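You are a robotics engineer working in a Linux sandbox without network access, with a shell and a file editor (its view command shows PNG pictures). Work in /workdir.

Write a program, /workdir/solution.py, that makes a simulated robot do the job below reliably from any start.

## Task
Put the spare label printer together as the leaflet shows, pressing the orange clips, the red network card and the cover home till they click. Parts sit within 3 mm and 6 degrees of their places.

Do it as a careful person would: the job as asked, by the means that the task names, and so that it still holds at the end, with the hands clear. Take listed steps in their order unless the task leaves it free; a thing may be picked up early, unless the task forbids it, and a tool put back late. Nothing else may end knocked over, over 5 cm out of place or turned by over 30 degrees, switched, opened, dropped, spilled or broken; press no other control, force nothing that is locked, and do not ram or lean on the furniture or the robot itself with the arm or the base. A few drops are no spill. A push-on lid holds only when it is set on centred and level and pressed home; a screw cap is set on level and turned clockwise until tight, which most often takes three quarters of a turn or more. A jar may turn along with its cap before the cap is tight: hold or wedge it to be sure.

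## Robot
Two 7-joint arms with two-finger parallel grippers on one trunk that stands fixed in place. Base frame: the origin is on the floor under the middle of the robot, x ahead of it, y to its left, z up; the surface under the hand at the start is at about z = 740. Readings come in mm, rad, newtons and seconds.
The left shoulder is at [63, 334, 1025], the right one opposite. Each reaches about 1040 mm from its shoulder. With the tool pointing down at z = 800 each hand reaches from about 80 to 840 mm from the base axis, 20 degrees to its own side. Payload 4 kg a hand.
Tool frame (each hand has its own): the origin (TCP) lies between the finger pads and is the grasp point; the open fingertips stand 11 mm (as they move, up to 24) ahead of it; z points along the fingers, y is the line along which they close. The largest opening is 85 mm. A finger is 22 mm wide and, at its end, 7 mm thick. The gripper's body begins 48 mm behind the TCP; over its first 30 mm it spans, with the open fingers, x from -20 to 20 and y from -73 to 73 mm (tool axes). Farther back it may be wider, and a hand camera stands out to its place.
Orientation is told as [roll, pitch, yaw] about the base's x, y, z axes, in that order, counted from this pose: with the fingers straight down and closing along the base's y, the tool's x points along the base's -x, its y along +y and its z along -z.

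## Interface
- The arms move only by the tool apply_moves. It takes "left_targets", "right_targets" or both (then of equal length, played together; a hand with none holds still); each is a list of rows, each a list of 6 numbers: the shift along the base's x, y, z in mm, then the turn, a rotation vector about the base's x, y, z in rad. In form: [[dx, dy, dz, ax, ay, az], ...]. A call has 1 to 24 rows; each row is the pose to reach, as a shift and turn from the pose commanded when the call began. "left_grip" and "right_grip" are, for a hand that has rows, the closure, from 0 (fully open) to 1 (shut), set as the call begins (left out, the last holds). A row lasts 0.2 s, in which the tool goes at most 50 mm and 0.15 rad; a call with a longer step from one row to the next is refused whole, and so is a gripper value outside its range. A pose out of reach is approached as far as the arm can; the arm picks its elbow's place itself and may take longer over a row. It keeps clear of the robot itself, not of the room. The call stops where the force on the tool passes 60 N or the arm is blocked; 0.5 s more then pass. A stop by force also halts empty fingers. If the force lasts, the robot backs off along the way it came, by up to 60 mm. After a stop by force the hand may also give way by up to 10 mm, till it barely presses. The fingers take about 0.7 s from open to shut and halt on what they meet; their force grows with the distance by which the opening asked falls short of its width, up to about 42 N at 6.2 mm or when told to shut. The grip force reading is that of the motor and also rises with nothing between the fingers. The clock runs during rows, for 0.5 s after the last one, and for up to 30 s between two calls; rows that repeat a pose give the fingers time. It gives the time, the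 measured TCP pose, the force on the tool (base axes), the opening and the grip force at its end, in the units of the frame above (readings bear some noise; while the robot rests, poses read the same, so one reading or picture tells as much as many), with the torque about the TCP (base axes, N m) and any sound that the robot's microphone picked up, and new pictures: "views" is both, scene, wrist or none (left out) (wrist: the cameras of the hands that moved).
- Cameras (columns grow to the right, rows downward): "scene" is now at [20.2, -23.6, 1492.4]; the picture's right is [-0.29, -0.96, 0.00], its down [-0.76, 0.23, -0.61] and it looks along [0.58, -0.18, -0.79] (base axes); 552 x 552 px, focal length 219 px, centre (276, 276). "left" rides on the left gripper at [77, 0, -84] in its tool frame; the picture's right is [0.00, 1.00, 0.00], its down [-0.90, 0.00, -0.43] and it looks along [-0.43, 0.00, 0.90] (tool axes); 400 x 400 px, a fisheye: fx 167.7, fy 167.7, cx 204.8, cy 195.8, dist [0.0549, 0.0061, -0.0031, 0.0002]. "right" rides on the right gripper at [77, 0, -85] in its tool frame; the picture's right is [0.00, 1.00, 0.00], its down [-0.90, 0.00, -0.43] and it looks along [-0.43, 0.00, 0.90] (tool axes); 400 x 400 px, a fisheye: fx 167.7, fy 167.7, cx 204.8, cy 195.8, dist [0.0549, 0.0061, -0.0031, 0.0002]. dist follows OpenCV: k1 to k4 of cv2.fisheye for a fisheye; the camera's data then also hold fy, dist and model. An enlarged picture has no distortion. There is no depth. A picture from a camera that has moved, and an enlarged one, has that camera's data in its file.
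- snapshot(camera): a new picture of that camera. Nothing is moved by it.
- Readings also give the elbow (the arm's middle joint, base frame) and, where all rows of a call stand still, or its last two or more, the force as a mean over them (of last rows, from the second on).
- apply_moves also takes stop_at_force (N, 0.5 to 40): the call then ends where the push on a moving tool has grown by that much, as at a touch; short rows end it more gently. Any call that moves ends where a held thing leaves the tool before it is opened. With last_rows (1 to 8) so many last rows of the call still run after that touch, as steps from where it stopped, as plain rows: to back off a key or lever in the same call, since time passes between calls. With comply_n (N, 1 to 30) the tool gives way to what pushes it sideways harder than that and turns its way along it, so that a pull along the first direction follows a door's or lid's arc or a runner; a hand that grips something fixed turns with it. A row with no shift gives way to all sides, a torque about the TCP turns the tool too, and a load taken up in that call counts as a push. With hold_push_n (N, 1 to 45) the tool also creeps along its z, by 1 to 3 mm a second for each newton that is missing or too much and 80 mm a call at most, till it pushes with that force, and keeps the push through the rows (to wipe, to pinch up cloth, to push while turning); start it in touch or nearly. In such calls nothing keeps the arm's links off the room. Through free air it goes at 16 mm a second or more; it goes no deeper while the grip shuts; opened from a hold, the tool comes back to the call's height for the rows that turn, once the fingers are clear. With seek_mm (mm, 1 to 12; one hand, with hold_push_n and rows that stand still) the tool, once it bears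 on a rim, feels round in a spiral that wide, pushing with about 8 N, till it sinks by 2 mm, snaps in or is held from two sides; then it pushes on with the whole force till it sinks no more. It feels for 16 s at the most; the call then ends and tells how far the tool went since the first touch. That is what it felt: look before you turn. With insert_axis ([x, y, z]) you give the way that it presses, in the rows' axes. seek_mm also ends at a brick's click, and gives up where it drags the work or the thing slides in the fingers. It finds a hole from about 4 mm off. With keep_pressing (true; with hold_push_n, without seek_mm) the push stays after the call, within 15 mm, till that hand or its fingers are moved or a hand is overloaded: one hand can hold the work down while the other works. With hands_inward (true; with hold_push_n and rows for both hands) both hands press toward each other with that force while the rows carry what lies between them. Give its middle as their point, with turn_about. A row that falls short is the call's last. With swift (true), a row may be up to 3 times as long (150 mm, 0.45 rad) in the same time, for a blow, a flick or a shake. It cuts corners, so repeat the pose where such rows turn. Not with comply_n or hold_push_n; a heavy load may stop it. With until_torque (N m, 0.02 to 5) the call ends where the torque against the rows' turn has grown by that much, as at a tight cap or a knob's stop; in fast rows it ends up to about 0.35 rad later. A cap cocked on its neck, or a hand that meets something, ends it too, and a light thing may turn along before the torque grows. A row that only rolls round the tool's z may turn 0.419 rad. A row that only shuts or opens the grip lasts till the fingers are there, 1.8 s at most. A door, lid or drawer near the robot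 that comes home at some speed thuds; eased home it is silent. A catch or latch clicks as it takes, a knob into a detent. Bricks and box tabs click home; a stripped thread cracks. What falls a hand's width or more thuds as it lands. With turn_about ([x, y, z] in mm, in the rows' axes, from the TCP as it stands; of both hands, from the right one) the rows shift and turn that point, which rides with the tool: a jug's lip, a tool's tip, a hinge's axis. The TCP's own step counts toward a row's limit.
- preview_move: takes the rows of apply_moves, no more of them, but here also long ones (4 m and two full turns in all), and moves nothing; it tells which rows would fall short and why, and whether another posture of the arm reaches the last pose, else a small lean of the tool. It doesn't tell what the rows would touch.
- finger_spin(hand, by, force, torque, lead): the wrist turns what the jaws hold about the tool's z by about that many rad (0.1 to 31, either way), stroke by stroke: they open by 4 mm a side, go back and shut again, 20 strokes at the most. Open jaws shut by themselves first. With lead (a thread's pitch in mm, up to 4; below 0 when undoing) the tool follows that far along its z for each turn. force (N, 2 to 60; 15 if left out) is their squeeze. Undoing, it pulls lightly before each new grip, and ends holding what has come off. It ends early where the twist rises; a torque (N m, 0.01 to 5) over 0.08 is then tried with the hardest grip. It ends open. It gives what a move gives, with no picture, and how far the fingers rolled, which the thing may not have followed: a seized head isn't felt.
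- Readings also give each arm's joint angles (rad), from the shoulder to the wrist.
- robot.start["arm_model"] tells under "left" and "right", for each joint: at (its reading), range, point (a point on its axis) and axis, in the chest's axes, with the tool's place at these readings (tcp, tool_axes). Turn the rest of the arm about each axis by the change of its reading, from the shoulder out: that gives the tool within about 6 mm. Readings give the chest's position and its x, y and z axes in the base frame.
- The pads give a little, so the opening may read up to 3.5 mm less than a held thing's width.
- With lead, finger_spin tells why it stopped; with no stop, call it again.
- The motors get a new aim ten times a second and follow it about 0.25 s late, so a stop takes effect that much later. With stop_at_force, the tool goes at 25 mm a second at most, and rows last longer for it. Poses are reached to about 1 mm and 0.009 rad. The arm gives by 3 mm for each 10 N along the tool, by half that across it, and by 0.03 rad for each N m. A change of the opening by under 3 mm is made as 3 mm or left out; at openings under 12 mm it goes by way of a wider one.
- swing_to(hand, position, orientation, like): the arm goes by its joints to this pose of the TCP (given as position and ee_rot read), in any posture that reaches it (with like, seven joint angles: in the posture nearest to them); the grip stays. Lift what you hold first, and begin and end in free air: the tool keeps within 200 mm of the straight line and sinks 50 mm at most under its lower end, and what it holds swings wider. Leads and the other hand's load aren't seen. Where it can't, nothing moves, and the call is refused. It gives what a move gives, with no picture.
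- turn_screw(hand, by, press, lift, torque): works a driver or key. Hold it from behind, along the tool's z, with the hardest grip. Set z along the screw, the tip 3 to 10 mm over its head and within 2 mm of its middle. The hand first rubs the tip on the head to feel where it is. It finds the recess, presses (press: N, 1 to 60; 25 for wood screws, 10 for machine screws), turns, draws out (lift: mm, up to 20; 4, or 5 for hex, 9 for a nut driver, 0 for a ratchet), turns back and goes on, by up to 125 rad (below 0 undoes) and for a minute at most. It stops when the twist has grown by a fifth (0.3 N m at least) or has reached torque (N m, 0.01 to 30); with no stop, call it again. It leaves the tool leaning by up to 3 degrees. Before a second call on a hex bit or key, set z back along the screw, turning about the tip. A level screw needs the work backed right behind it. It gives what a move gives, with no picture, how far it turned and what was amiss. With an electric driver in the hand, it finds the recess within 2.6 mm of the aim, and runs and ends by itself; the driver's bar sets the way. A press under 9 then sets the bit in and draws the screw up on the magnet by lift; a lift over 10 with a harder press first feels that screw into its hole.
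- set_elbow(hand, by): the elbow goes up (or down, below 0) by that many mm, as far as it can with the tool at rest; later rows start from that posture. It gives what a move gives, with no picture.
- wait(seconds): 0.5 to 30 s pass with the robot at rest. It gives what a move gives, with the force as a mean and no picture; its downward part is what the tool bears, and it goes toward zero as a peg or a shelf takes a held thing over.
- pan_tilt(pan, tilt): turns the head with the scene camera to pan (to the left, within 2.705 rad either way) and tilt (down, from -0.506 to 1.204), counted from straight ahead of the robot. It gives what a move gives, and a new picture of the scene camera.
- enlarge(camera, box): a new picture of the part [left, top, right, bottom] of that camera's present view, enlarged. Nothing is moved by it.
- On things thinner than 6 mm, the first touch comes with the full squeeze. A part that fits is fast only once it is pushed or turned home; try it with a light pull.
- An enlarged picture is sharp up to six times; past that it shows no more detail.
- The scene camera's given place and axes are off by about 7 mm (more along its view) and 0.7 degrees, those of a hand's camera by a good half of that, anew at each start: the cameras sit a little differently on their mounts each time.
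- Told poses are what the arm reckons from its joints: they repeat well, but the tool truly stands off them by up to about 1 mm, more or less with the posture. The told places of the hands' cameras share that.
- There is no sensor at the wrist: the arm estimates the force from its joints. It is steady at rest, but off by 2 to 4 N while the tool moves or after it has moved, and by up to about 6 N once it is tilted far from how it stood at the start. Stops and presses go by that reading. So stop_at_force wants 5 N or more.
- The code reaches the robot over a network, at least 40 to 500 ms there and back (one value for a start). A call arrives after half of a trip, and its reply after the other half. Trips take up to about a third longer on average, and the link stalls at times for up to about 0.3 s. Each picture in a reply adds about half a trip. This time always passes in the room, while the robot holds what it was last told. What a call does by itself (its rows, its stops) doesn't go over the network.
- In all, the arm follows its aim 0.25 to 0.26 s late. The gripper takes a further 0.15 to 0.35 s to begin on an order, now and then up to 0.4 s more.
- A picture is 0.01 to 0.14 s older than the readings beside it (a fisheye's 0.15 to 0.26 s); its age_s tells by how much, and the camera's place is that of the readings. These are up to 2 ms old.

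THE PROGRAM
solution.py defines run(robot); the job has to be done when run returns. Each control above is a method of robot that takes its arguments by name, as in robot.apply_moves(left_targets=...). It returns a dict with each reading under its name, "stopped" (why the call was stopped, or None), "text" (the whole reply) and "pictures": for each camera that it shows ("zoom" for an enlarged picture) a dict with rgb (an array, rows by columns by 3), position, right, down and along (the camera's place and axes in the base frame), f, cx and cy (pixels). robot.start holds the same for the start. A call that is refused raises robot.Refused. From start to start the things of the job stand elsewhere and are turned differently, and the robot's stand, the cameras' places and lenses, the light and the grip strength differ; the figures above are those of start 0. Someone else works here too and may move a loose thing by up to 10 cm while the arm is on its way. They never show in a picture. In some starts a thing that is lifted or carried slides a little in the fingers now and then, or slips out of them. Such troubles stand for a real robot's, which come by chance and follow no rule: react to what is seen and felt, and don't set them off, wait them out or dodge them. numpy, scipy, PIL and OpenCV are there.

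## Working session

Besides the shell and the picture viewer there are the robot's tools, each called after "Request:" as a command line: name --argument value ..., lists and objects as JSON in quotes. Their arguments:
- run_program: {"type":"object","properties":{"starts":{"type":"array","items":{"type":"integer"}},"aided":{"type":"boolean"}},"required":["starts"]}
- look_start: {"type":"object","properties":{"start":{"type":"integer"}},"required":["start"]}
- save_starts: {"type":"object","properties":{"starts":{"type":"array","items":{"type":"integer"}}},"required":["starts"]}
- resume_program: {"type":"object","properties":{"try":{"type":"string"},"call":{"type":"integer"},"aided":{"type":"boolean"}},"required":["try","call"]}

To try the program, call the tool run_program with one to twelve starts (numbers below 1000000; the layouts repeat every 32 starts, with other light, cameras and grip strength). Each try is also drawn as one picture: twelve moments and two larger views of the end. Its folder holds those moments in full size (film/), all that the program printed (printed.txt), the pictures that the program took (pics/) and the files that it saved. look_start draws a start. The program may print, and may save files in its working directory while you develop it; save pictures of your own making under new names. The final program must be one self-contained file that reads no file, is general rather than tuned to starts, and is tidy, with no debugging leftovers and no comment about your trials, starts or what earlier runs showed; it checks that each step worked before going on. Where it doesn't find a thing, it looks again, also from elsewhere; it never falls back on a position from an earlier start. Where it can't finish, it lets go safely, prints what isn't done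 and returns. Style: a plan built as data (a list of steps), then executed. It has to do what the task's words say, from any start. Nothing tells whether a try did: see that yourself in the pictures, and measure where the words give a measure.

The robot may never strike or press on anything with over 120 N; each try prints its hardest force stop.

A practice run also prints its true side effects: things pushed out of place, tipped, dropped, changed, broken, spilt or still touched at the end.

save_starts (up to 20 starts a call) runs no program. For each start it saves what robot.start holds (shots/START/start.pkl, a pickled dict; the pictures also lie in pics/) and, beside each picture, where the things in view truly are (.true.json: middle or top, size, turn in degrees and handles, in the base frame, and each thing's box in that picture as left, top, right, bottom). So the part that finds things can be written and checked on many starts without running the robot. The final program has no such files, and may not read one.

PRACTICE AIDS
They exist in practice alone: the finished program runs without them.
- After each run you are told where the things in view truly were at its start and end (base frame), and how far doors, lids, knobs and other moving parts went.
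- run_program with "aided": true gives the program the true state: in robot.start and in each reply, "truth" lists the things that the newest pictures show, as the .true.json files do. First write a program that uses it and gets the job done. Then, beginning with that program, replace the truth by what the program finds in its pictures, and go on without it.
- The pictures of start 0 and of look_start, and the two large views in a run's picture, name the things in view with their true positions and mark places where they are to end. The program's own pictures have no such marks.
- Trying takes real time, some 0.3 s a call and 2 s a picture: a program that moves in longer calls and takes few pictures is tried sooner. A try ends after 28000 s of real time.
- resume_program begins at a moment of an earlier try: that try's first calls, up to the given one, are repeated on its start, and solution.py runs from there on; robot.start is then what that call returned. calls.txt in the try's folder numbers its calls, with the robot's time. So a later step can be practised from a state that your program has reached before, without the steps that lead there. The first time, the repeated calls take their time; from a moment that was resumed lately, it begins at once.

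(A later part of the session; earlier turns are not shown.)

```bash
cd /workdir; cat src/b_shapes.py src/f_cell.py
```

```text
# ---------------------------------------------------------------------------
# The things of the job. Printer axes: x to its right, y to its rear, z up.
# Each part is drawn the way it sits in the printer.
# ---------------------------------------------------------------------------
PRINT = 0.05
FLOOR = 12.0


def mirrored(span, side):
    return tuple(sorted((side * span[0], side * span[1])))


def walls(colour, x, y, z, thickness=3.0):
    inner = (x[0] + thickness, x[1] - thickness)
    return [box(colour, (x[0], inner[0]), y, z), box(colour, (inner[1], x[1]), y, z),
            box(colour, inner, (y[0], y[0] + thickness), z), box(colour, inner, (y[1] - thickness, y[1]), z)]


def base_prisms():
    prisms = [box("grey", half(100), half(140), (0, 3.6)),
              box("grey", half(168), half(208), (3.6, FLOOR)),
              box("grey", half(152), (96, 104), (FLOOR, 43)),
              box("grey", half(160), (96, 99.7), (43, 50.4)),
              box("grey", half(72), (-104, -97.8), (FLOOR, 23.2)),
              rod("green", 2, (65.1, -92.2), 7.3, (42, 44.5), 20),
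              rod("yellow", 0, (-37.6, 31.5), 7, (-65.6, -60.5)),
              box("dark", (-76, -65.6), (-42.7, -30.2), (FLOOR, 37)),
              *walls("dark", half(19.2, -62), half(43.2, 50), (FLOOR, 29.2)),
              *walls("dark", half(25.3, 62), half(57.3, 50), (FLOOR, 35.2))]
    for side in (-1, 1):
        fork = half(13.9, 46 * side)
        prisms += [box("grey", mirrored((76, 84), side), (-79.3, 104), (FLOOR, 43)),
                   box("grey", mirrored((76, 80), side), (-75.5, 96), (43, 50.4)),
                   box("grey", mirrored((44.8, 84), side), (-104, -79.3), (FLOOR, 42)),
                   box("grey", mirrored((36, 44.8), side), (-104, -97.6), (FLOOR, 29.2)),
                   box("grey", mirrored((36, 44.8), side), (-86.3, -79.3), (FLOOR, 29.2)),
                   box("dark", fork, (-65, -57.55), (FLOOR, 44.3)),
                   box("dark", fork, (-57.55, -50.7), (FLOOR, 28.5)),
                   box("dark", fork, (-50.7, -43.2), (FLOOR, 44.3)),
                   rod("dark", 2, (33 * side, -20), 5.8, (FLOOR, 40), 12),
                   rod("steel", 2, (33 * side, -20), 2.45, (40, 54), 8),
                   rod("dark", 0, (50 + 22 * side, 25.8), 4.8, half(49.6), 12),
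                   *walls("dark", half(23.2, 36.5 * side), half(67.3, 50), (FLOOR, 20.2))]
    return prisms


BASE = Shape(base_prisms(), 3.0, 6.0)
BOARD = Shape([box("wood", half(160), half(250), (0, 7))]
              + [box("wood", half(50), half(4.5, y), (7, 12)) for y in (-110, -90)]
              + [box("wood", half(60), half(6, y), (7, 12)) for y in (57, 93)], 5.0, 8.0)
LEAFLET = Shape([Prism("sheet", [(-96.5, 0), (53, 265), (96.5, 0)], 0, -210, 210)], 8.0, 14.0)
ROLLER = Shape([rod("dark", 0, (0, 0), 7.9, half(71.2)), rod("grey", 0, (0, 0), 8.7, (-65.2, -60.1)),
                rod("steel", 0, (0, 0), 2.95, (-60.1, -35.6), 10), rod("steel", 0, (0, 0), 2.95, (35.6, 59.5), 10)],
               1.5, 2.5)
CLIP = Shape([Prism("orange", [(-14.6, 6.8), (14.6, 6.8), (14.6, 15.7), (14.25, 16.55), (13.4, 16.9), (-13.4, 16.9),
                               (-14.25, 16.55), (-14.6, 15.7)], 0, *half(19.9), rounded=True),
              *walls("skirt", half(20.2), half(29.2), (0, 6.8), 2.45)], 1.0, 2.5)
HEAD = Shape([box("steel", half(82), (9.4, 25), (0, 5.8)), box("steel", half(60), (-25, 9.4), (0, 5.8)),
              box("green", half(43.8), half(15.8, 5), (5.8, 21.4)),
              box("pine", half(56), (-22, -10.1), (5.8, 5.8 + PRINT))]
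             + [rod("bore", 2, (x, 17.05), 3.1, (-PRINT, 5.8 + PRINT), 12) for x in (-33.1, 33.1)], 1.5, 3.0)
BAR = Shape([box("dark", half(80), half(5), (0, 0.6)), box("dark", half(87.8), half(9.9), (0.6, 22.4)),
             Prism("steel", [(-4.95, 22.4), (4.95, 22.4), (4.95, 26.2), (4.4, 27.5), (3.2, 28), (-3.2, 28),
                             (-4.4, 27.5), (-4.95, 26.2)], 0, *half(86.4), rounded=True)], 1.5, 3.0)
ROLL = Shape([rod("paper", 0, (0, 0), 29, half(52), 32), rod("bore", 0, (0, 0), 13.4, half(52 + 2 * PRINT))], 2.0, 4.0)
GUIDE = Shape([box("blue", (-8, 8), half(60), (0, 12)),
               Prism("blue", [(-30, 12), (30, 12), (30, 42), (18, 54), (-18, 54), (-30, 42)], 0, -8, -2)], 1.5, 3.0)
CARD = Shape([box("red", half(12), half(36), (0, 51.7)), box("yellow", half(12 + 2 * PRINT), half(28), (0.8, 8.8))],
             1.2, 2.5)
BATTERY = Shape([box(colour, half(18), half(50), z) for colour, z in
                 (("dark", (0, 39.8)), ("yellow", (39.8, 50)), ("dark", (50, 55.2)))], 1.5, 3.0)
COVER = Shape([box("teal", half(167.4), half(182.4), (0, 45.5)), box("teal", half(54.2), half(15.4), (45.5, 62.2))]
              + [box("pane", half(99.8), half(44.8, y), (45.5, 45.5 + PRINT)) for y in (-50, 50)], 3.0, 7.0)


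def fingertip(opening):
    """How far the fingertips stand ahead of the TCP."""
    return 11 + 0.94 * (np.sqrt(57.15 ** 2 - (opening / 2 - 4.9) ** 2) - 43.04)


def link(a, b, width, depth):
    a, b = np.array(a, float), np.array(b, float)
    along = unit(b - a) * width / 2
    side = along[::-1] * [1, -1]
    return Prism("hand", [a - along + side, b + along + side, b + along - side, a - along - side], 0, *half(depth))


HAND_BODY = [Prism("hand", [(-20, -47), (20, -47), (43, -80), (38, -97), (-38, -97), (-43, -80)], 0, -19, 19),
             rod("hand", 2, (0, 0), 39, (-150, -95), 10), rod("hand", 2, (0, 0), 47, (-340, -150), 10),
             box("hand", (-55, -30), half(34), (-126, -84)), box("hand", (40, 84), half(92), (-180, -126))]
HAND_CAMERA = box("hand", (40, 101), half(28), (-126, -81))


@functools.lru_cache(maxsize=None)
def hand_shape(opening, with_camera=True):
    inner, tip = opening / 2, fingertip(opening)
    prisms = HAND_BODY + [HAND_CAMERA] * with_camera
    for side in (-1, 1):
        flip = np.array([side, 1])
        back = [(inner + 7.5, tip - 6), (inner + 11, tip - 6), (inner + 13.7, tip - 13),
                (inner + 13.7, tip - 40), (inner + 7.5, tip - 40)]
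        knuckle = [(inner + 1, tip - 37.5), (inner + 14, tip - 37.5), (inner + 33, tip - 45),
                   (inner + 33, tip - 56), (inner + 1, tip - 52)]
        prisms += [box("pad", half(22), mirrored((inner, inner + 7.5), side), (tip - 37.5, tip)),
                   Prism("finger", back * flip, 0, *half(15)), Prism("finger", knuckle * flip, 0, *half(28)),
                   link(flip * (inner + 26, tip - 52), flip * (63, -70 - opening / 4), 14, 15),
                   link(flip * (inner + 7.5, tip - 46), flip * (13, -85), 13, 38)]
    return Shape(prisms, 4.0, 7.0)


# ---------------------------------------------------------------------------
# The bench: what stands where, as seen by the right hand's camera
# ---------------------------------------------------------------------------
# Poses about the shoulder (see Arm.polar), and the parts of the picture that are enlarged at each
SURVEY = ([(bearing, 315, 1035, 0, 0, 0) for bearing in (-45, -10, 25, 60)]
          + [(bearing, 495, 1035, 0, 0, 0) for bearing in (51, 28, 5, -18, -41)]
          + [(bearing, 595, 1020, 0, -0.42, 0) for bearing in (-32, -8, 14, 29, 44)])
TILES = ((80, 75, 220, 215), (190, 75, 330, 215))
PARKED = {"left": (10, 380, 1050, 0, 0, 0), "right": (-35, 380, 1050, 0, 0, 0)}
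FINE = (1.0, 0.5, 0.4, 0.4)
COARSE = (5.0, 3.0, 2.0, *FINE)
# How a held part may have moved: across, between the pads and downward, then its turns about these
STAYING = (0.5, 0.5, 0.02, 0.1, 0.5, 0.5)
SINKING = (0.02, 0.5, 5, 0.1, 0.5, 0.5)
SLIDING = (5, 0.5, 5, 0.3, 8, 0.5)

# place: the part's pose in the printer; sink: how far it goes in between close walls
Step = namedtuple("Step", "label kind place sink clicks")
# place: the part's pose in the tool's frame
Load = namedtuple("Load", "thing place width")


def misfit(kind, a, b):
    """The distance (mm) and angle (degrees) between two poses of a part, its symmetry aside."""
    distance = np.linalg.norm(carry(a, kind.shape.middle) - carry(b, kind.shape.middle))
    if kind.name in ("roller", "roll"):
        along = a[:3, 0] @ b[:3, 0]
        return distance, np.degrees(np.arccos(min(abs(along) if kind.name == "roll" else along, 1)))
    return distance, min(gap(a @ pose(rotation=turn), b)[1] for turn in kind.turns)


def distinct(kind, found):
    """The finds, the best first, without those that lie in a better one."""
    kept = []
    for score, frame in sorted(found, key=lambda item: -item[0]):
        if all(misfit(kind, frame, other)[0] > 15 for _, other in kept):
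            kept.append((score, frame))
    return kept


class Bench:
    def __init__(self, arm, counts):
        self.arm, self.counts = arm, counts
        self.things, self.clutter, self.area = [], np.zeros((0, 3)), None
        self.base, self.round_views = None, []

    def cloud(self, without=None):
        return np.vstack([self.clutter, cloud_of([t for t in self.things if t is not without])])

    def screens(self, thing):
        return screens_of([t for t in neighbours(self.things, thing.middle, thing.shape.radius + 70) if t is not thing])

    def loose(self, name):
        return [t for t in self.things if t.kind.name == name and not t.seated]

    def move_base(self, frame):
        change, self.base.frame = frame @ inv(self.base.frame), frame
        for thing in self.things:
            if thing.seated:
                thing.frame = change @ thing.frame

    def travel(self, arm, target):
        held = arm.load and arm.load.thing
        stopped = arm.follow(route(arm, target, self.cloud(held), held and (held.shape, arm.load.place)))
        if stopped or gap(arm.tool, target)[0] > 6:
            raise Trouble(f"the {arm.side} hand did not get there ({stopped})")

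    # -- looking over everything -------------------------------------------------
    def survey(self, doubted=None):
        """Look over the whole bench; parts of the doubted kind are searched for afresh, in every attitude."""
        arm, views, earlier = self.arm, [], self.round_views
        for numbers in SURVEY:
            self.travel(arm, arm.from_polar(numbers))
            views += [arm.enlarge(tile) for tile in TILES]
        arm.bench = bench_colour(views)
        for view in views:
            view.bench = arm.bench
        self.area = bench_extent(views)
        self.find_base(views)
        self.calibrate(views)
        fresh = [changes(view, before) for view, before in zip(self.round_views, earlier)]
        views += self.round_views
        for thing in [t for t in self.things if not t.seated and t is not self.base]:
            if thing.kind.name == doubted or not self.confirm(thing, views):
                self.things.remove(thing)
        for kind in KINDS.values():
            self.find(kind, views, fresh, kind.name == doubted)
        self.clutter = clutter_in(views, self.things, self.area)

    def confirm(self, thing, views):
        """Tells whether a thing is still about where it was, and fixes its pose if so."""
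        screens = self.screens(thing)
        chosen = best_views(views, thing.shape, thing.middle, screens, 4)
        score, frame = judge(chosen, thing.shape, thing.frame, ON_BENCH, COARSE, screens) if chosen else (0, None)
        if score > 0.35 and thing is not self.base:
            thing.frame = frame
        return score > 0.35

    def find_base(self, views):
        if self.base and self.confirm(self.base, views):
            return
        leaflet = [Thing(KINDS["leaflet"], f) for _, f in search(KINDS["leaflet"], views, [], self.area, [Z])[:1]]
        found = search(KINDS["base"], views, leaflet, self.area, [Z])
        if not found:
            raise Trouble("the printer's base is not in view")
        if not self.base:
            self.base = Thing(KINDS["base"], found[0][1])
            self.things.append(self.base)
        self.move_base(found[0][1])

    def look_round(self):
        """Pictures of the base from four sides."""
        arm, views = self.arm, []
        numbers = arm.polar(pose(self.base.frame[:3, 3] + 180 * UP, HAND_DOWN))
        for spin in (-135, -45, 45, 135):
            self.travel(arm, within_reach(arm, arm.from_polar(np.r_[numbers[:5], spin]) @ pose(-25 * X)))
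            views.append(arm.close_up(carry(self.base.frame, BASE.corners), 4))
        self.round_views = views
        return views

    def calibrate(self, others):
        """Fix both the base's pose and how the camera sits on the hand."""
        seeing = [v for v in others if v.shows(v.project(carry(self.base.frame, BASE.skin[::20]))).mean() > 0.6]
        frame, mount, support = fit_mount(self.look_round() + seeing, BASE, self.base.frame, self.arm.mount,
                                          (6, 4, 3, 2, 1.5, 1, 0.7, 0.5, 0.4), self.screens(self.base))
        note("calibrate", self.base, support, frame)
        if support < 0.4:
            raise Trouble("the printer's base does not fit its pictures")
        self.arm.mount = mount
        for view in others:
            view.mount = mount
        self.move_base(frame)

    def find(self, kind, views, fresh, doubted):
        """Add what is missing of a kind: first as it is set out, then on any side, then lying anyhow."""
        wanted = self.counts.get(kind.name, 1) - sum(thing.kind is kind for thing in self.things)
        enough, found = SURE if doubted else 0.3, []
        ways = [lambda: search(kind, views, self.things, self.area, kind.rests[:1], wanted)]
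        if kind.grips:
            storeys = [[height] for height in range(6, 100, 6)]
            ways += [lambda: search(kind, views, self.things, self.area, kind.rests, wanted),
                     lambda: search_tumbled(kind, fresh, self.things, seeds(kind, fresh, [], self.area, storeys)[:3]),
                     lambda: search_tumbled(kind, views, self.things,
                                            seeds(kind, views, self.things, self.area, storeys)[:4])]
        for way in ways:
            if sum(score > enough for score, _ in found) < wanted:
                found = distinct(kind, found + way())
                note("find %s %s" % (kind.name, [round(float(s), 2) for s, _ in found]), None, 0, None)
        self.things += [Thing(kind, frame) for score, frame in found[:wanted] if score > LIKELY]

    # -- close looks -------------------------------------------------------------
    def sight(self, thing, views):
        """Fix a resting thing's pose from where the hand is now, and from the views taken on its way here."""
        kind, level = thing.kind, support_level(thing.middle, self.things)
        views.append(self.arm.close_up(carry(thing.frame, thing.shape.corners), 12))
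        look = functools.partial(judge, views, thing.shape, screens=self.screens(thing), least=0.3, leeway=0.5)
        score, frame = best_of(look(thing.frame, lying(level), widths) for widths in (FINE, COARSE))
        if score < 0.62:
            freedom = (4, 4, 4 if len(views) > 1 else 0.01, 5, 5, 5)
            free = best_of(look(f, freedom, COARSE) for f in look_alikes(thing.shape, frame) + [thing.frame])
            flat = look(laid_flat(kind, free[1], level), lying(level), COARSE)
            possible = lowest(thing.shape, free[1]) > BENCH - 2
            score, frame = best_of([(score, frame), (flat[0] / 1.1, flat[1]),
                                    (possible * free[0] / 1.25, squared(kind, free[1]))])
        note("sight", thing, score, frame)
        if score < 0.38:
            raise Trouble(f"the {kind.name} is not where it was")
        thing.frame = frame

    def sight_base(self, near):
        """Fix the base's pose by its edges round a point."""
        view = self.arm.close_up(near + lattice(60, count=2), 0)
        frame, support = fit([view], BASE, self.base.frame, (1.5, 1.5, 0.3, 0.05, 0.05, 0.3), (2.0, *FINE),
                             self.screens(self.base), pivot=near)
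        note("base", self.base, support, frame)
        if support < 0.4:
            raise Trouble("the printer is not where it was")
        self.move_base(frame)

    def sight_load(self):
        """Fix how the held thing lies in the fingers."""
        arm = self.arm
        thing, place, _ = arm.load
        view = arm.close_up(carry(arm.tool @ place, thing.shape.corners), 12)
        tool = view.tool
        thing.frame = tool @ place
        closing = tool[:3, 1]
        down = unit(closing * closing[2] - UP + 0.01 * tool[:3, 2])
        axes = np.c_[np.cross(closing, down), closing, down]
        look = functools.partial(judge, [view], thing.shape, screens=self.screens(thing), least=0.1, leeway=0.5,
                                 axes=axes, pivot=carry(tool, [0, 0, fingertip(arm.opening) - 6]))
        score, frame = kept = best_of(look(thing.frame, STAYING, w) for w in (FINE, (2.0, *FINE)))
        sunk = best_of(look(thing.frame, SINKING, w) for w in (FINE, (2.0, *FINE), COARSE))
        if sunk[0] > 1.15 * score or (sunk[0] > 0.92 * score and (sunk[1] - thing.frame)[:3, 3] @ down > 1.6):
            score, frame = sunk
        slid = best_of(look(f, SLIDING, w) for f in (thing.frame, frame) for w in (FINE, COARSE))
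        if max(score, slid[0]) < 0.45:
            turned = [nudged(thing.frame, tool[:3, 3], np.r_[0, 0, 0, 0, angle, 0], axes) for angle in range(-60, 61, 10)]
            shifts = lattice(15, axes[:, 0], down, 9)
            far = best_of(look(best_shift([view], thing.shape, f, shifts)[1], SLIDING, COARSE) for f in turned)
            slid = best_of([slid, (far[0] / 1.15, far[1])])
        if slid[0] > 1.35 * score:
            score, frame = slid
        note("load %.2f %.2f %.2f" % (kept[0], sunk[0], slid[0]), thing, score, frame, tool)
        if score < 0.35:
            raise Trouble(f"the {thing.kind.name} is not seen in the fingers")
        thing.frame, arm.load = frame, arm.load._replace(place=inv(tool) @ frame)

    def inspect(self, thing, place):
        """Look at a part in the printer from four sides; tells whether it sits in its place."""
        views = self.look_round()
        frame, support = fit(views, BASE, self.base.frame, (3, 3, 0.3, 0.05, 0.05, 2), (3.0, 2.0, *FINE),
                             self.screens(self.base))
        note("round", self.base, support, frame)
        if support < 0.4:
            raise Trouble("the printer is not where it was")
        self.move_base(frame)
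        thing.frame = home = self.base.frame @ place
        look = functools.partial(judge, views, thing.shape, home, screens=self.screens(thing), least=0.2, leeway=0.4)
        score, frame = look((1, 1, 1, 1, 1, 1), FINE)
        other = best_of(look((3, 3, 5, 5, 5, 3), widths) for widths in (FINE, COARSE))
        note("check %.2f" % other[0], thing, score, frame, home)
        if score < 0.5:
            score, frame = best_of([(score, frame), (other[0] / 1.25, other[1])])
        if score < 0.33:
            raise Trouble(f"the {thing.kind.name} is not seen in its place")
        distance, angle = misfit(thing.kind, frame, home)
        if distance > 2.5 or angle > 5:
            thing.frame = frame
        return thing.frame is home
```

```bash
cd /workdir; cat src/c3_sight.py
```

```text
# ---------------------------------------------------------------------------
# Colours, and finding things by them
# ---------------------------------------------------------------------------
# Measured against the bench top: hue (degrees), saturation and brightness, then the spreads of
# saturation, of the colour across its hue, and of brightness
COLOURS = {"bench": (-159, 0.27, -0.1, 0.04, 0.025, 0.3), "wood": (-52, 0.37, 0.0, 0.055, 0.035, 0.35),
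           "orange": (-52, 0.9, -0.3, 0.25, 0.09, 0.45), "red": (-4, 0.85, -0.4, 0.28, 0.08, 0.4),
           "blue": (138, 0.78, -0.6, 0.18, 0.08, 0.4), "yellow": (-77, 0.85, -0.4, 0.25, 0.15, 0.4),
           "green": (-151, 0.75, -0.4, 0.22, 0.09, 0.4), "teal": (169, 0.54, -0.8, 0.11, 0.05, 0.35),
           "dark": (170, 0.1, -1.15, 0.13, 0.08, 0.33), "pale": (-52, 0.01, 0.2, 0.07, 0.06, 0.45)}
SEEN_AS = {"grey": ("pale", "dark"), "steel": ("pale", "dark"), "paper": ("pale",), "sheet": ("pale", "dark", "teal"),
           "pine": ("green",), "skirt": ("orange",), "pane": ("teal", "dark"), "bore": ("dark", "wood", "pale")}
SURE, LIKELY = 0.42, 0.25
NEUTRAL = np.array([0.25, 0.1])
AREA_LOW, AREA_HIGH, CELL = np.array([200, -1000]), np.array([1100, 300]), 3.0


def chroma(logs):
    return logs[..., [0, 2]] - logs[..., 1:2]


def bench_colour(views):
    """The commonest colour (as logarithms) that the views show."""
    logs = np.vstack([view.logs[::6, ::6].reshape(-1, 3) for view in views])
    counts, *edges = np.histogram2d(*chroma(logs).T, bins=60, range=[(-0.75, 0.45), (-0.6, 0.6)])
    greenish = np.where(edges[0][1:, None] < -0.12, cv2.GaussianBlur(counts, (0, 0), 1.0), 0)
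    peak = np.unravel_index(greenish.argmax(), counts.shape)
    near = np.linalg.norm(chroma(logs) - [edges[0][peak[0]] + 0.01, edges[1][peak[1]] + 0.01], axis=1) < 0.06
    return np.median(logs[near], axis=0)


def colour_shares(view, names):
    """For each pixel, the chance that it has one of these colours."""
    if view.shares is None:
        logs = view.logs - view.bench.astype(np.float32)
        flat, level = chroma(logs) - NEUTRAL.astype(np.float32), logs.mean(2)
        odds = {}
        for name, (hue, saturation, brightness, *spreads) in COLOURS.items():
            along, across = (flat @ rot_z(hue)[:2, :2].astype(np.float32)).transpose(2, 0, 1)
            misses = (along - saturation, across, level - brightness)
            odds[name] = (1 + sum((m / s) ** 2 for m, s in zip(misses, spreads)) / 8) ** -5.5 / float(np.prod(spreads))
        total = sum(odds.values())
        view.shares = {name: (value / total).astype(np.float16) for name, value in odds.items()}
    return sum(view.shares[name].astype(np.float32) for name in names)


class Patches:
    """A sample of the surface of a shape as one view shows it, with the colours to be expected."""

    def __init__(self, view, shape, frame, screens=(), count=200):
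        eye = carry(inv(frame), view.eye)
        chosen = np.flatnonzero((unit(eye - shape.skin) * shape.skin_normals).sum(1) > 0.15)
        share = min(1.0, count / max(len(chosen), 1))
        chosen = np.random.default_rng(0).permutation(chosen)[:count]
        chosen = chosen[~shape.hides(eye, shape.skin[chosen], 0.02)]
        self.view, self.points, self.colours = view, carry(frame, shape.skin[chosen]), shape.skin_colours[chosen]
        self.areas = shape.skin_normals[chosen] @ frame[:3, :3].T * shape.skin_areas[chosen, None] / share
        self.open = ~view.screened(self.points, screens)

    def agreement(self, shifts):
        """For each shift of the shape, as solid angles: what shows its own colour, what is in view, the whole."""
        points = self.points + shifts[:, None]
        rays, pixels = self.view.eye - points, self.view.project(points)
        whole = (rays * self.areas).sum(2) / (rays ** 2).sum(2) ** 1.5
        seen = whole * self.open * self.view.shows(pixels)
        good = np.zeros(len(shifts))
        for colour in np.unique(self.colours):
            mine = self.colours == colour
            good += (sample(self.view.coloured(SEEN_AS.get(colour, (colour,))), pixels[:, mine]) * seen[:, mine]).sum(1)
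        return good, seen.sum(1), whole.sum(1)


def likeness(views, shape, frame, screens, least):
    """The share of the shape's surface that shows its own colours; less if under the least share is in view."""
    good, seen, whole = np.sum([Patches(v, shape, frame, screens, 500).agreement(np.zeros((1, 3))) for v in views], 0)
    return float(good[0] / max(seen[0], least * whole[0] / len(views), 1e-9))


def apartness(views, shape, frame, screens):
    """The share of the rim round the shape that shows bare bench or board, where no known thing is."""
    bare, count = 40.0, 50.0
    for view in views:
        reach = int(5 * view.focal / np.linalg.norm(view.eye - carry(frame, shape.middle))) + 3
        own = [(shape, frame)]
        rim = silhouettes(view, own, reach) & ~silhouettes(view, [*own, *view.screens, *screens], 3)
        bare, count = bare + view.coloured(("bench", "wood"))[rim].sum(), count + rim.sum()
    return float(bare / count)


def lattice(reach, first=X, second=Y, count=7):
    ticks = np.linspace(-reach, reach, count)
    return (ticks[:, None, None] * first + ticks[None, :, None] * second).reshape(-1, 3)


def best_shift(views, shape, frame, shifts, screens=()):
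    """The shift with which the shape best covers its colours, as (merit, pose)."""
    good, seen, _ = np.sum([Patches(v, shape, frame, screens).agreement(shifts) for v in views], axis=0)
    merit = good - (1 + (shape.radius / 150) ** 2) * (seen - good)
    return merit.max(), shifted(frame, shifts[merit.argmax()])


def screens_of(things):
    """The things that may hide another, as (shape, pose) pairs."""
    return [(thing.shape, thing.frame) for thing in things if thing.kind.name != "board"]


def silhouettes(view, screens, margin=2):
    """Which pixels the (shape, pose) pairs cover."""
    mask = np.zeros(view.rgb.shape[:2], np.uint8)
    for shape, frame in screens:
        for prism in shape.prisms:
            local = carry(inv(view.frame) @ frame, prism.corners)
            if local[:, 2].max() > 10:
                pixels = np.clip(view.pixels(local), -2e4, 2e4).round().astype(np.int32)
                cv2.fillConvexPoly(mask, cv2.convexHull(pixels), 1)
    return cv2.dilate(mask, np.ones((2 * margin + 1,) * 2, np.uint8)) > 0


def from_above(view, image, level):
    """An image of the view, laid out on the bench's grid at this height."""
    cells = np.array([[0, CELL, AREA_LOW[0]], [CELL, 0, AREA_LOW[1]], [0, 0, level], [0, 0, 1]])
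    lens = np.array([[view.focal, 0, view.centre[0]], [0, view.focal, view.centre[1]], [0, 0, 1]])
    size = ((AREA_HIGH - AREA_LOW) / CELL).astype(int)[::-1]
    return cv2.warpPerspective(image, lens @ inv(view.frame)[:3] @ cells, tuple(size),
                               flags=cv2.INTER_LINEAR | cv2.WARP_INVERSE_MAP)


def bench_extent(views):
    """The cells of the grid that lie on the bench top."""
    green = np.max([from_above(view, view.coloured(("bench",)), BENCH) for view in views], axis=0) > 0.7
    cells = cv2.findNonZero(cv2.erode(green.astype(np.uint8), np.ones((7, 7), np.uint8)))
    return cv2.fillConvexPoly(np.zeros(green.shape, np.uint8), cv2.convexHull(cells), 1) > 0


def seeds(kind, views, known, area, storeys):
    """Points over the area where the kind's colours show apart from the known things, likeliest first.

    Each storey is a list of heights that are judged together.
    """
    if not views:
        return []
    extent = np.sort(kind.shape.high - kind.shape.low)
    layers = []
    for view in views:
        open_pixels = (~silhouettes(view, view.screens + screens_of(known))).astype(np.float32)
        layers.append(cv2.blur(np.dstack([view.coloured(kind.marks) * open_pixels, open_pixels]), (3, 3)))
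    area = area & (AREA_LOW[0] + CELL * np.arange(len(area))[:, None] > 650 * (kind.name == "leaflet"))

    def warmth(height):
        votes = sum(from_above(view, layer, BENCH + height) for view, layer in zip(views, layers))
        return cv2.GaussianBlur((area * votes[..., 0] / (votes[..., 1] + 0.3)) ** 2, (0, 0), extent[1] / 4 / CELL)

    heat = np.dstack([sum(map(warmth, heights)) for heights in storeys])
    span = int(extent[2] / CELL) | 1
    peaks = np.argwhere((heat == ndimage.maximum_filter(heat, (span, span, 7))) & (heat > 0.02))
    return [np.r_[AREA_LOW + CELL * peak[:2], BENCH + storeys[peak[2]][0]]
            for peak in sorted(peaks, key=lambda p: -heat[tuple(p)])]


def best_views(views, shape, place, screens, count):
    """The views that show most of what may stand at a place."""
    points = place + lattice(0.6 * shape.radius, count=5)
    shown = np.array([(v.shows(v.project(points)) & ~v.screened(points, screens)).mean() for v in views])
    merit = shown / np.sqrt([np.linalg.norm(v.eye - place) for v in views])
    return [views[i] for i in np.argsort(-merit)[:count] if shown[i] > 0.4 * shown.max()]


def neighbours(things, place, reach):
    return [t for t in things if np.linalg.norm((t.middle - place)[:2]) < t.shape.radius + reach]


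def support_level(place, known):
    """The height of what a thing at this place stands on."""
    for thing in known:
        top = {"board": 7.0, "base": FLOOR}.get(thing.kind.name)
        if top and np.all(np.abs(carry(inv(thing.frame), np.r_[place[:2], BENCH])[:2]) < thing.shape.high[:2]):
            return BENCH + top
    return BENCH


def guesses(kind, views, place, level, rests, screens):
    """The poses about a place that best cover the kind's colours."""
    shape, found = kind.shape, []
    for up in rests:
        turn = upright(up)
        twofold = any(np.allclose(turn @ same @ turn.T, rot_z(180), atol=0.01) for same in kind.turns)
        yaws = range(-120, -59, 10) if kind.name == "leaflet" else range(0, 180 if twofold else 360, 15)
        ring = [best_shift(views, shape, resting(shape, rot_z(yaw) @ turn, place, level),
                           lattice(0.5 * shape.radius), screens) for yaw in yaws]
        found += [here for i, here in enumerate(ring) if here[0] >= max(ring[i - 1][0], ring[(i + 1) % len(ring)][0])]
    for _, frame in sorted(found, key=lambda item: -item[0])[:2 + len(rests)]:
        for step in (6.0, 2.0, 0.7)[:2 + (shape.radius > 100)]:
            turned = [nudged(frame, carry(frame, shape.middle), np.r_[0, 0, 0, 0, 0, k * step]) for k in (-1, 0, 1)]
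            _, frame = best_of(best_shift(views, shape, f, lattice(step / 36 * shape.radius), screens) for f in turned)
        yield frame


def judge(views, shape, frame, freedom, widths, screens, least=0.6, leeway=0.0, **how):
    """Fit a pose to the edges; gives a score (0 to 1) for edges and colours together, and the pose.

    The leeway is the share of the score that is kept where a sheen washes out all colour.
    """
    frame, support = fit(views, shape, frame, freedom, widths, screens, **how)
    return support * (leeway + (1 - leeway) * likeness(views, shape, frame, screens, least)), frame


def best_of(fits):
    return max(fits, key=lambda item: item[0])


def lying(level):
    """The freedom of a thing that rests at this level; ribs and walls may raise it, the bench top doesn't."""
    return ON_BENCH + np.r_[0, 0, 0.6 * (level > BENCH), 0, 0, 0]


def laid_flat(kind, frame, level):
    """The nearest pose in which the thing rests at the level."""
    ups = [turn @ up for up in kind.rests for turn in kind.turns]
    turn = upright(frame[:3, :3] @ max(ups, key=lambda up: frame[2, :3] @ up)) @ frame[:3, :3]
    return resting(kind.shape, turn, carry(frame, kind.shape.middle), level)


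def squared(kind, frame):
    """The pose of a round part with the spin about its axis taken out."""
    if kind.name in ("roller", "roll") and abs(frame[2, 0]) < 0.9:
        return frame @ pose(rotation=upright(unit(frame[2, :3] * [0, 1, 1])).T)
    return frame


def search(kind, views, known, area, rests, wanted=1):
    """What looks like the kind, as (score, pose), the best first."""
    found = []
    heights = [height for height in (6, 18, 34) if height < np.max(kind.shape.high - kind.shape.low)]
    for *place, _ in seeds(kind, views, known, area, [heights])[:10]:
        if sum(score > SURE for score, _ in found) >= wanted:
            break
        level = support_level(place, known)
        middle = np.r_[place, level + 10]
        screens = screens_of(neighbours(known, middle, kind.shape.radius + 70))
        chosen = best_views(views, kind.shape, middle, screens, 4 if kind.grips else 8)
        if chosen:
            widths = [w for w in (16.0, 12.0, 8.0, 4.0) if w < kind.shape.radius / 15] + [2.0, 1.0, 0.5, 0.4]
            score, frame = best_of(judge(chosen, kind.shape, frame, lying(level), widths, screens)
                                   for frame in guesses(kind, chosen, place, level, rests, screens))
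            if all(gap(frame, other)[0] > 15 for _, other in found):
                found.append((score * apartness(chosen, kind.shape, frame, screens), frame))
    return sorted(found, key=lambda item: -item[0])


def changes(view, earlier):
    """The view with its colours faded wherever it looks as in an earlier one from the same place."""
    pixels = np.indices(view.rgb.shape[:2]).T.swapaxes(0, 1)[..., ::-1]
    before = sample(earlier.logs, earlier.project(view.ground(pixels, BENCH + 30)))
    around = np.ones((3, 3), np.uint8)
    excess = np.maximum(view.logs - cv2.dilate(before, around), cv2.erode(before, around) - view.logs).max(2)
    weight = np.clip(cv2.GaussianBlur(excess, (0, 0), 1.0) / 0.12, 0.1, 1)
    faded = copy.copy(view)
    faded.coloured = functools.lru_cache(maxsize=8)(lambda names: view.coloured(names) * weight)
    return faded


@functools.lru_cache(maxsize=None)
def attitudes(name):
    """Turns about 25 degrees apart that leave no way of lying untried."""
    same = KINDS[name].turns + [rot_x(spin) for spin in range(0, 360, 15) if name == "roller"]
    kept, taken = [], np.zeros((0, 9))
    for turn in Rotation.random(4000, random_state=0).as_matrix():
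        if np.all(taken @ turn.ravel() < 1 + 2 * np.cos(np.radians(25))):
            kept.append(turn)
            taken = np.vstack([taken, (turn @ same).reshape(-1, 9)])
    return kept


def block(reach, count):
    return np.array(list(itertools.product(np.linspace(-reach, reach, count), repeat=3)))


def look_alikes(shape, frame):
    """The pose, and the poses turned end for end that fill the same box."""
    return [frame] + [nudged(frame, carry(frame, shape.middle), np.r_[0, 0, 0, 180 * axis], frame[:3, :3])
                      for axis in np.eye(3)]


def search_tumbled(kind, views, known, places):
    """What looks like the kind lying any way up at the places, as (score, pose), the best first."""
    shape, found = kind.shape, []
    for place in places:
        screens = screens_of(neighbours(known, place, shape.radius + 70))
        chosen = best_views(views, shape, place, screens, 4)
        if not chosen:
            continue
        tried = [best_shift(chosen, shape, pose(place - turn @ shape.middle, turn), block(0.35 * shape.radius, 5), ())
                 for turn in attitudes(kind.name)]
        fits = []
        for _, frame in sorted(tried, key=lambda item: -item[0])[:10]:
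            for step in (12, 8, 5, 3):
                turned = [nudged(frame, carry(frame, shape.middle), np.r_[0, 0, 0, step * axis])
                          for axis in (0 * X, X, -X, Y, -Y, Z, -Z)]
                _, frame = best_of(best_shift(chosen, shape, f, block(step / 80 * shape.radius, 3), screens)
                                   for f in turned)
            fits.append(judge(chosen, shape, frame, ANY_WAY, (4.0, 3.0, 2.0, 1.0, 0.5, 0.4), screens))
        score, frame = best_of(judge(chosen, shape, other, ANY_WAY, (3.0, 2.0, 1.0, 0.5, 0.4), screens)
                               for other in look_alikes(shape, best_of(fits)[1]))
        found.append((score * apartness(chosen, shape, frame, screens), squared(kind, frame)))
        if found[-1][0] > SURE:
            break
    return sorted(found, key=lambda item: -item[0])


def clutter_in(views, known, area):
    """Points that no view shows to be free, where some view shows what is none of the known things."""
    points = []
    layers = []
    for view in views:
        bare = view.coloured(("bench",)) > 0.5
        strange = ~bare & ~silhouettes(view, view.screens + [(t.shape, t.frame) for t in known], 6)
        layers.append(np.dstack([bare, strange]).astype(np.float32))
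    for height in range(3, 40, 6):
        bare, strange = np.max([from_above(v, layer, BENCH + height) for v, layer in zip(views, layers)], 0).T > 0.7
        taken = cv2.morphologyEx((strange & ~bare & area.T).astype(np.uint8), cv2.MORPH_OPEN, np.ones((3, 3)))
        cells = np.argwhere(taken.T)
        points.append(np.c_[AREA_LOW + CELL * cells, np.full(len(cells), BENCH + height)])
    return np.vstack(points)
```

```bash
cd /workdir; cat src/c1_view.py dev/note.py dev/show.py dev/log.sh dev/sub.py dev/mk.sh
```

```text
# ---------------------------------------------------------------------------
# Pictures, and fitting shapes to the edges in them
# ---------------------------------------------------------------------------
class View:
    """A picture with its camera; mount is the camera's true pose seen from its told pose."""

    def __init__(self, picture, mount=None):
        self.rgb = picture["rgb"]
        axes = np.array([picture["right"], picture["down"], picture["along"]], float).T
        self.told = pose(picture["position"], Rotation.from_matrix(axes).as_matrix())
        self.mount = np.eye(4) if mount is None else mount
        self.focal = picture["f"]
        self.centre = np.array([picture["cx"], picture["cy"]]) - 0.5
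        self.bend = picture["dist"] if picture.get("model") == "fisheye" else None
        self.tones = cv2.GaussianBlur(np.log(self.rgb.astype(np.float32) + 20), (0, 0), 0.7)
        self.logs = np.log(cv2.GaussianBlur(self.rgb.astype(np.float32), (0, 0), 1.0) + 4)
        self.screens, self.bench, self.shares = [], None, None
        self.coloured = functools.lru_cache(maxsize=4)(functools.partial(colour_shares, self))

    @property
    def frame(self):
        return self.told @ self.mount

    @property
    def eye(self):
        return self.frame[:3, 3]

    def pixels(self, local):
        if self.bend is None:
            return self.centre + self.focal * local[..., :2] / np.maximum(local[..., 2:], 1.0)
        off = np.linalg.norm(local[..., :2], axis=-1, keepdims=True) + 1e-9
        angle = np.arctan2(off, local[..., 2:])
        bent = angle * (1 + sum(k * angle ** (2 * i + 2) for i, k in enumerate(self.bend)))
        return self.centre + self.focal * bent * local[..., :2] / off

    def project(self, points):
        return self.pixels(carry(inv(self.frame), points))

    def rays(self, pixels):
        flat = (np.asarray(pixels, float) - self.centre) / self.focal
        if self.bend is not None:
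            bent = np.linalg.norm(flat, axis=-1, keepdims=True) + 1e-9
            angle = bent
            for _ in range(6):
                angle = bent / (1 + sum(k * angle ** (2 * i + 2) for i, k in enumerate(self.bend)))
            flat = flat / bent * np.tan(np.minimum(angle, 1.5))
        return unit(np.concatenate([flat, np.ones_like(flat[..., :1])], -1)) @ self.frame[:3, :3].T

    def ground(self, pixels, height):
        rays = self.rays(pixels)
        return self.eye + rays * (height - self.eye[2]) / np.minimum(rays[..., 2:], -1e-3)

    def shows(self, pixels, margin=2):
        return np.all((pixels >= margin) & (pixels <= np.array(self.rgb.shape[1::-1]) - 1 - margin), axis=-1)

    def screened(self, points, screens=()):
        """Which of the points lie behind the view's own screens, or the given (shape, pose) pairs."""
        hidden = np.zeros(len(points), bool)
        for shape, frame in (*self.screens, *screens):
            back = inv(frame)
            hidden |= shape.hides(carry(back, self.eye), carry(back, points))
        return hidden


def sample(image, pixels):
    flat = pixels.reshape(len(pixels), -1, 2).astype(np.float32)
    values = cv2.remap(image, flat[..., 0], flat[..., 1], cv2.INTER_LINEAR, borderMode=cv2.BORDER_REPLICATE)
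    return values.reshape(pixels.shape[:-1] + image.shape[2:])


class Trace:
    """The visible edge points of a shape in one view, and the picture's edges near each."""

    def __init__(self, view, shape, frame, reach, screens=()):
        chosen = shape.visible_edges(carry(inv(frame), view.eye))
        world = carry(frame, shape.edge_points[chosen])
        pixels = view.project(world)
        keep = view.shows(pixels, 4)
        keep[keep] = ~view.screened(world[keep], screens)
        chosen, world, pixels = chosen[keep], world[keep], pixels[keep]
        ways = view.project(world + 0.5 * shape.edge_ways[chosen] @ frame[:3, :3].T) - pixels
        self.view, self.chosen, self.points, self.pixels = view, chosen, shape.edge_points[chosen], pixels
        self.normals = unit(ways)[:, ::-1] * [1, -1]
        self.scale = 1 / np.linalg.norm(
            np.cross(view.rays(pixels + self.normals), world - view.eye), axis=1)
        self.peaks, self.strengths = np.zeros((2, len(chosen), 4))
        if len(chosen):
            self.find_peaks(unit(ways), int(np.clip(reach * np.median(self.scale), 3, 40)) + 2)

    def find_peaks(self, ways, span):
        steps = np.arange(-span, span + 1.0)
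        line = self.pixels[:, None] + steps[None, :, None] * self.normals[:, None]
        profile = sum(sample(self.view.tones, line + k * ways[:, None]) for k in (-2, -1, 0, 1, 2)) / 5
        slope = np.linalg.norm(profile[:, 2:] - profile[:, :-2], axis=2)
        before, here, after = slope[:, :-2], slope[:, 1:-1], slope[:, 2:]
        height = np.where((here > before) & (here >= after) & self.view.shows(line[:, 2:-2]), here, 0)
        place = steps[2:-2] + 0.5 * (before - after) / np.minimum(before - 2 * here + after, -1e-6)
        best = np.argsort(-height, axis=1)[:, :4]
        self.peaks = np.take_along_axis(place, best, 1)
        height = np.take_along_axis(height, best, 1)
        self.strengths = np.clip((height - 0.04) / 0.25, 0, 1)

    def offsets(self, frame, mount=None):
        """How far (pixels) each point has moved along its normal, with the shape at this pose."""
        camera = self.view.frame if mount is None else self.view.told @ mount
        moved = self.view.pixels(carry(inv(camera) @ frame, self.points))
        return ((moved - self.pixels) * self.normals).sum(1)

    def pull(self, offsets, width):
        """Each point's miss (mm) from its likeliest edge, and the trust in that edge."""
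        miss = (self.peaks - offsets[:, None]) / self.scale[:, None]
        spread = np.maximum(width, 0.7 / self.scale)[:, None]
        trust = self.strengths * np.exp(-0.5 * (miss / spread) ** 2)
        best = trust.argmax(1)[:, None]
        return np.take_along_axis(miss, best, 1)[:, 0], np.take_along_axis(trust, best, 1)[:, 0]


def settle(measure, count, prior, widths):
    """Robust least squares over count numbers that start at zero.

    measure(values) gives the offsets of each trace; prior holds the numbers' expected spread.
    Returns the numbers, and the share of the edge points that found their edge.
    """
    values = np.zeros(count)
    support = 0.0
    for width in widths:
        traces = measure(values, width)
        if not sum(len(t.points) for t, _ in traces):
            return values, 0.0
        start = values.copy()
        base = [offsets(start) for _, offsets in traces]
        slopes = [np.stack([(offsets(start + 1e-2 * step) - zero) / (1e-2 * t.scale) for step in np.eye(count)], 1)
                  for (t, offsets), zero in zip(traces, base)]
        for _ in range(6):
            matrix, vector = np.diag(1 / prior ** 2), -values / prior ** 2
            trusts = []
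            for (trace, _), zero, slope in zip(traces, base, slopes):
                miss, trust = trace.pull(zero + trace.scale * (slope @ (values - start)), width)
                weight = trust / max(width, 0.5) ** 2 / 4
                matrix += slope.T @ (weight[:, None] * slope)
                vector += slope.T @ (weight * miss)
                trusts.append(trust)
            values += np.linalg.solve(matrix, vector)
        support = sum(map(np.sum, trusts)) / (sum(map(len, trusts)) + 8)
    return values, support


def nudged(frame, pivot, values, axes=np.eye(3)):
    """The pose shifted by values[:3] (mm) and turned by values[3:] (degrees) about the pivot."""
    return pose(pivot + axes @ values[:3], rot(axes @ np.radians(values[3:6]))) @ shifted(frame, -pivot)


ON_BENCH = np.array([8, 8, 0.01, 0.01, 0.01, 10])
ANY_WAY = np.array([8, 8, 8, 10, 10, 10.0])


def fit(views, shape, frame, freedom=ON_BENCH, widths=(2.0, 1.0, 0.5, 0.4), screens=(), axes=np.eye(3), pivot=None):
    """Refine a shape's pose on the edges in the views; gives the pose and its support (0 to 1).

    freedom holds how far it may be expected to shift along and turn about the axes, at the pivot.
    """
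    placed = functools.partial(nudged, frame, carry(frame, shape.middle) if pivot is None else pivot, axes=axes)

    def measure(values, width):
        traces = [Trace(v, shape, placed(values), 2.5 * width, screens) for v in views]
        return [(t, lambda x, t=t: t.offsets(placed(x))) for t in traces]

    values, support = settle(measure, 6, np.asarray(freedom, float), widths)
    return placed(values), support


def fit_mount(views, shape, frame, mount, widths, screens=()):
    """Refine both a shape's pose on the bench and the camera's mount, from views taken all round it."""
    pivot = carry(frame, shape.middle)

    def remounted(values):
        return mount @ pose(values[6:9], rot(np.radians(values[9:])))

    def measure(values, width):
        for view in views:
            view.mount = remounted(values)
        traces = [Trace(v, shape, nudged(frame, pivot, values), 2.5 * width, screens) for v in views]
        return [(t, lambda x, t=t: t.offsets(nudged(frame, pivot, x), remounted(x))) for t in traces]

    values, support = settle(measure, 12, np.r_[ON_BENCH, 4, 4, 8, 0.6, 0.6, 0.6], widths)
    for view in views:
        view.mount = remounted(values)
    return nudged(frame, pivot, values), remounted(values), support




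import pickle as _pickle, time as _time, builtins as _builtins
_cases, _metas, _truths = [0], [], []
def note(what, thing, score, frame, axes=None):
    if thing is None: return print('     ', what)
    ref = thing.frame if axes is None or what.startswith('load') else axes
    R = (ref if axes is None else axes)[:3, :3]
    d = R.T @ (carry(frame, thing.shape.middle) - carry(ref, thing.shape.middle))
    if thing.kind.name == 'roll' or what in ('down',): d = carry(frame, thing.shape.middle) - carry(ref, thing.shape.middle)
    a = np.degrees(R.T @ rotvec(frame[:3, :3] @ ref[:3, :3].T))
    print(f"  {_cases[0]:3d} {what} {thing.kind.name} {score:.2f} d {np.round(d, 1).tolist()} a {np.round(a, 1).tolist()}")


_enlarge0 = Arm.enlarge
def _enlarge(self, frame_box):
    view = _enlarge0(self, frame_box)
    view.serial = len(_metas)
    _metas.append(dict(serial=view.serial, told=view.told, f=view.focal, centre=view.centre, tool=view.tool, opening=self.opening, side=self.side, truth=_truths[-1]))
    return view
Arm.enlarge = _enlarge


def _recorded(name):
    plain = getattr(Bench, name)
    def method(self, *args):
        state = lambda: [(t.kind.name, t.frame.copy(), t.seated) for t in self.things]
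        index = lambda t: self.things.index(t)
        pack = lambda a: ('thing', index(a)) if isinstance(a, Thing) else ('views', [v.serial for v in a]) if isinstance(a, list) else ('plain', a)
        load = self.arm.load and (index(self.arm.load.thing), self.arm.load.place, self.arm.load.width)
        _cases[0] += 1
        first = len(_metas)
        case = dict(n=_cases[0], fn=name, args=[pack(a) for a in args], before=state(), load=load, mount=self.arm.mount, round=[v.serial for v in self.round_views], error=None)
        try:
            return plain(self, *args)
        except Trouble as e:
            case['error'] = str(e)
            raise
        finally:
            case.update(after=state(), views=_metas[first:], bench=self.arm.bench, mount_after=self.arm.mount)
            if name == 'survey':
                case.update(clutter=self.clutter.astype(np.float32), area=self.area)
                print(f'  {_cases[0]:3d} survey:', [(t.kind.name, np.round(t.middle).astype(int).tolist(), np.round(t.frame[2, :3], 2).tolist()) for t in self.things if t.kind.name in args and not t.seated], len(self.things), len(self.clutter))
            with open('cases.pkl', 'ab') as f: _pickle.dump(case, f)
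    setattr(Bench, name, method)
for _name in ('survey', 'sight', 'sight_base', 'sight_load', 'inspect'): _recorded(_name)


class _Spy:
    def __init__(self, robot): self._robot = robot; self.real = 0.0
    def __getattr__(self, name):
        value = getattr(self._robot, name)
        if name in ('start', 'Refused') or not callable(value): return value
        def call(**k):
            t0 = _time.time(); reply = value(**k); self.real += _time.time() - t0
            if name == 'enlarge': _truths.append(reply.get('truth'))
            elif reply.get('heard') or (reply.get('stopped') and 'stop_at_force' not in k): print('      !', name, reply.get('t'), reply.get('heard'), reply.get('stopped'))
            return reply
        return call


_run0 = run
def run(robot):
    lines, show, spy = [], _builtins.print, _Spy(robot)
    t0 = _time.time()
    with open('log.txt', 'w') as log:
        def tee(*a):
            text = ' '.join(map(str, a))
            log.write(text + '\n'); log.flush()
            if not text.startswith('  ') and ' direct ' not in text and ' via ' not in text: lines.append(text[:130])
            if len(lines) > MAX_TROUBLES: lines.append('(cut)'); raise SystemExit
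        _builtins.print = tee
        try:
            _run0(spy)
        except SystemExit:
            pass
        finally:
            _builtins.print = show
            print('\n'.join(lines[-8:]), f'[{_time.time() - t0:.0f} s real, {spy.real:.0f} in calls]')
MAX_TROUBLES = 4
exec(open('/workdir/dev/tools.py').read())
def note(*a): pass
class Run:
    def __init__(self,name):
        self.dir=glob.glob(f'/workdir/runs/{name}')[0]; self.cases={}; self.metas={}
        with open(self.dir+'/cases.pkl','rb') as f:
            while True:
                try: c=pickle.load(f)
                except EOFError: break
                self.cases[c['n']]=c
                for m in c['views']: self.metas[m['serial']]=m
        self.files=sorted(glob.glob(self.dir+'/pics/*_zoom.png'),key=lambda f:int(os.path.basename(f).split('_')[0]))
    def view(self,serial,mount,bench):
        m=self.metas[serial]; T=m['told']
        v=View(dict(rgb=np.array(Image.open(self.files[serial]).convert('RGB')),position=T[:3,3],right=T[:3,0],down=T[:3,1],along=T[:3,2],f=m['f'],cx=m['centre'][0]+.5,cy=m['centre'][1]+.5),mount)
        v.tool=m['tool']; v.bench=bench; v.serial=serial; v.truth=m['truth']; v.screens=[(hand_shape(round(m['opening']),False),v.tool)]; v.opening=m['opening']
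        return v
    def setup(self,n):
        c=self.cases[n]; run=self; queue=[m['serial'] for m in c['views']]
        class A:
            mount=c['mount']; bench=c['bench']; load=None; side='right'; taken=[]
            tool=c['views'][0]['tool'] if c['views'] else None; opening=c['views'][0]['opening'] if c['views'] else 85
            def enlarge(s,*a): s.taken.append(run.view(queue.pop(0),s.mount,s.bench)); return s.taken[-1]
            close_up=enlarge
            def __getattr__(s,k):
                if k=='lengths': return np.array([420.,400,300])
                if k=='shoulder': return np.array([63.,-334,1025])
                return lambda *a:(np.zeros(6) if k=='polar' else pose((400,-300,1000),HAND_DOWN))
        b=Bench(A(),Counter(s.kind for s in PLAN)); b.travel=lambda *a:None
        for k,f,s in c['before']:
            t=Thing(KINDS[k],f); t.seated=s; b.things.append(t)
            if k=='base': b.base=t
        if c['load']: b.arm.load=Load(b.things[c['load'][0]],*c['load'][1:])
        if c['fn']=='survey': b.round_views=[self.view(s,c['mount'],c['bench']) for s in c['round']]
        sv=[x for x in self.cases.values() if x['fn']=='survey' and x['n']<n]
        if sv: b.clutter=sv[-1]['clutter']; b.area=sv[-1]['area']
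        args=[b.things[a] if t=='thing' else [self.view(s,c['mount'],c['bench']) for s in a] if t=='views' else a for t,a in c['args']]
        return b,args
    def replay(self,n):
        b,args=self.setup(n)
        try: r=getattr(b,self.cases[n]['fn'])(*args)
        except Trouble as e: r=e
        return b,args,r
    def subject(self,n):
        c=self.cases[n]
        return c['args'][0][1] if c['fn'] in('sight','inspect') else c['load'][0] if c['fn']=='sight_load' else [k for k,_,_ in c['before']].index('base')
    def pictures(self,n,which=None,size=.6):
        c=self.cases[n]; out=[]
        for k,m in enumerate(c['views']):
            if which is not None and k not in which and len(c['views'])>1: continue
            v=self.view(m['serial'],c['mount_after'],c['bench']); v.name=f"{n} {c['fn']}"
            things=c['after'] if c['fn']=='survey' else [c['after'][self.subject(n)]]
            im=overlay(v,[(KINDS[k].shape,f) for k,f,_ in things],2); out.append(cv2.resize(im,None,fx=size,fy=size,interpolation=cv2.INTER_AREA))
        return out
if __name__=='__main__':
    r=Run(sys.argv[1]); ims=[]
    for a in sys.argv[2:]:
        n,*w=map(int,a.split('.')); ims+=r.pictures(n,w or None)
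    grid(ims,3 if len(ims)!=4 else 2)
#!/bin/bash
# short log: only the lines worth a look
cut -c1-${2:-150} /workdir/runs/$1/log.txt | awk '
/ round base | base base /{ if ($4>0.5) next }
/ load /{ if ($3>0.52 && $7==$3) next }
/ sight /{ if ($4>0.55) next }
/ check /{ if ($5>0.55) next }
/  find /{ if (!t) { gsub(/[\[\],]/,"",$3); if ($3>0.4) next } }
/ survey:/{ t=1 }
/apply_moves.*snap None/{ next }
{ sub(/ 0.00 d /," d "); gsub(/ +/," "); print }'
def sub(f,a,b,c=1):
    s=open('/workdir/src/'+f).read(); assert a in s,(f,a); open('/workdir/src/'+f,'w').write(s.replace(a,b,c))
def cut(f,a,z,new):
    s=open('/workdir/src/'+f).read(); i=s.index(a); j=s.index(z,i) if z else len(s); open('/workdir/src/'+f,'w').write(s[:i]+new+s[j:])
#!/bin/bash
cd /workdir; cat src/*.py "$@" > solution.py; python3 -c "import ast;ast.parse(open('/workdir/solution.py').read())"
```

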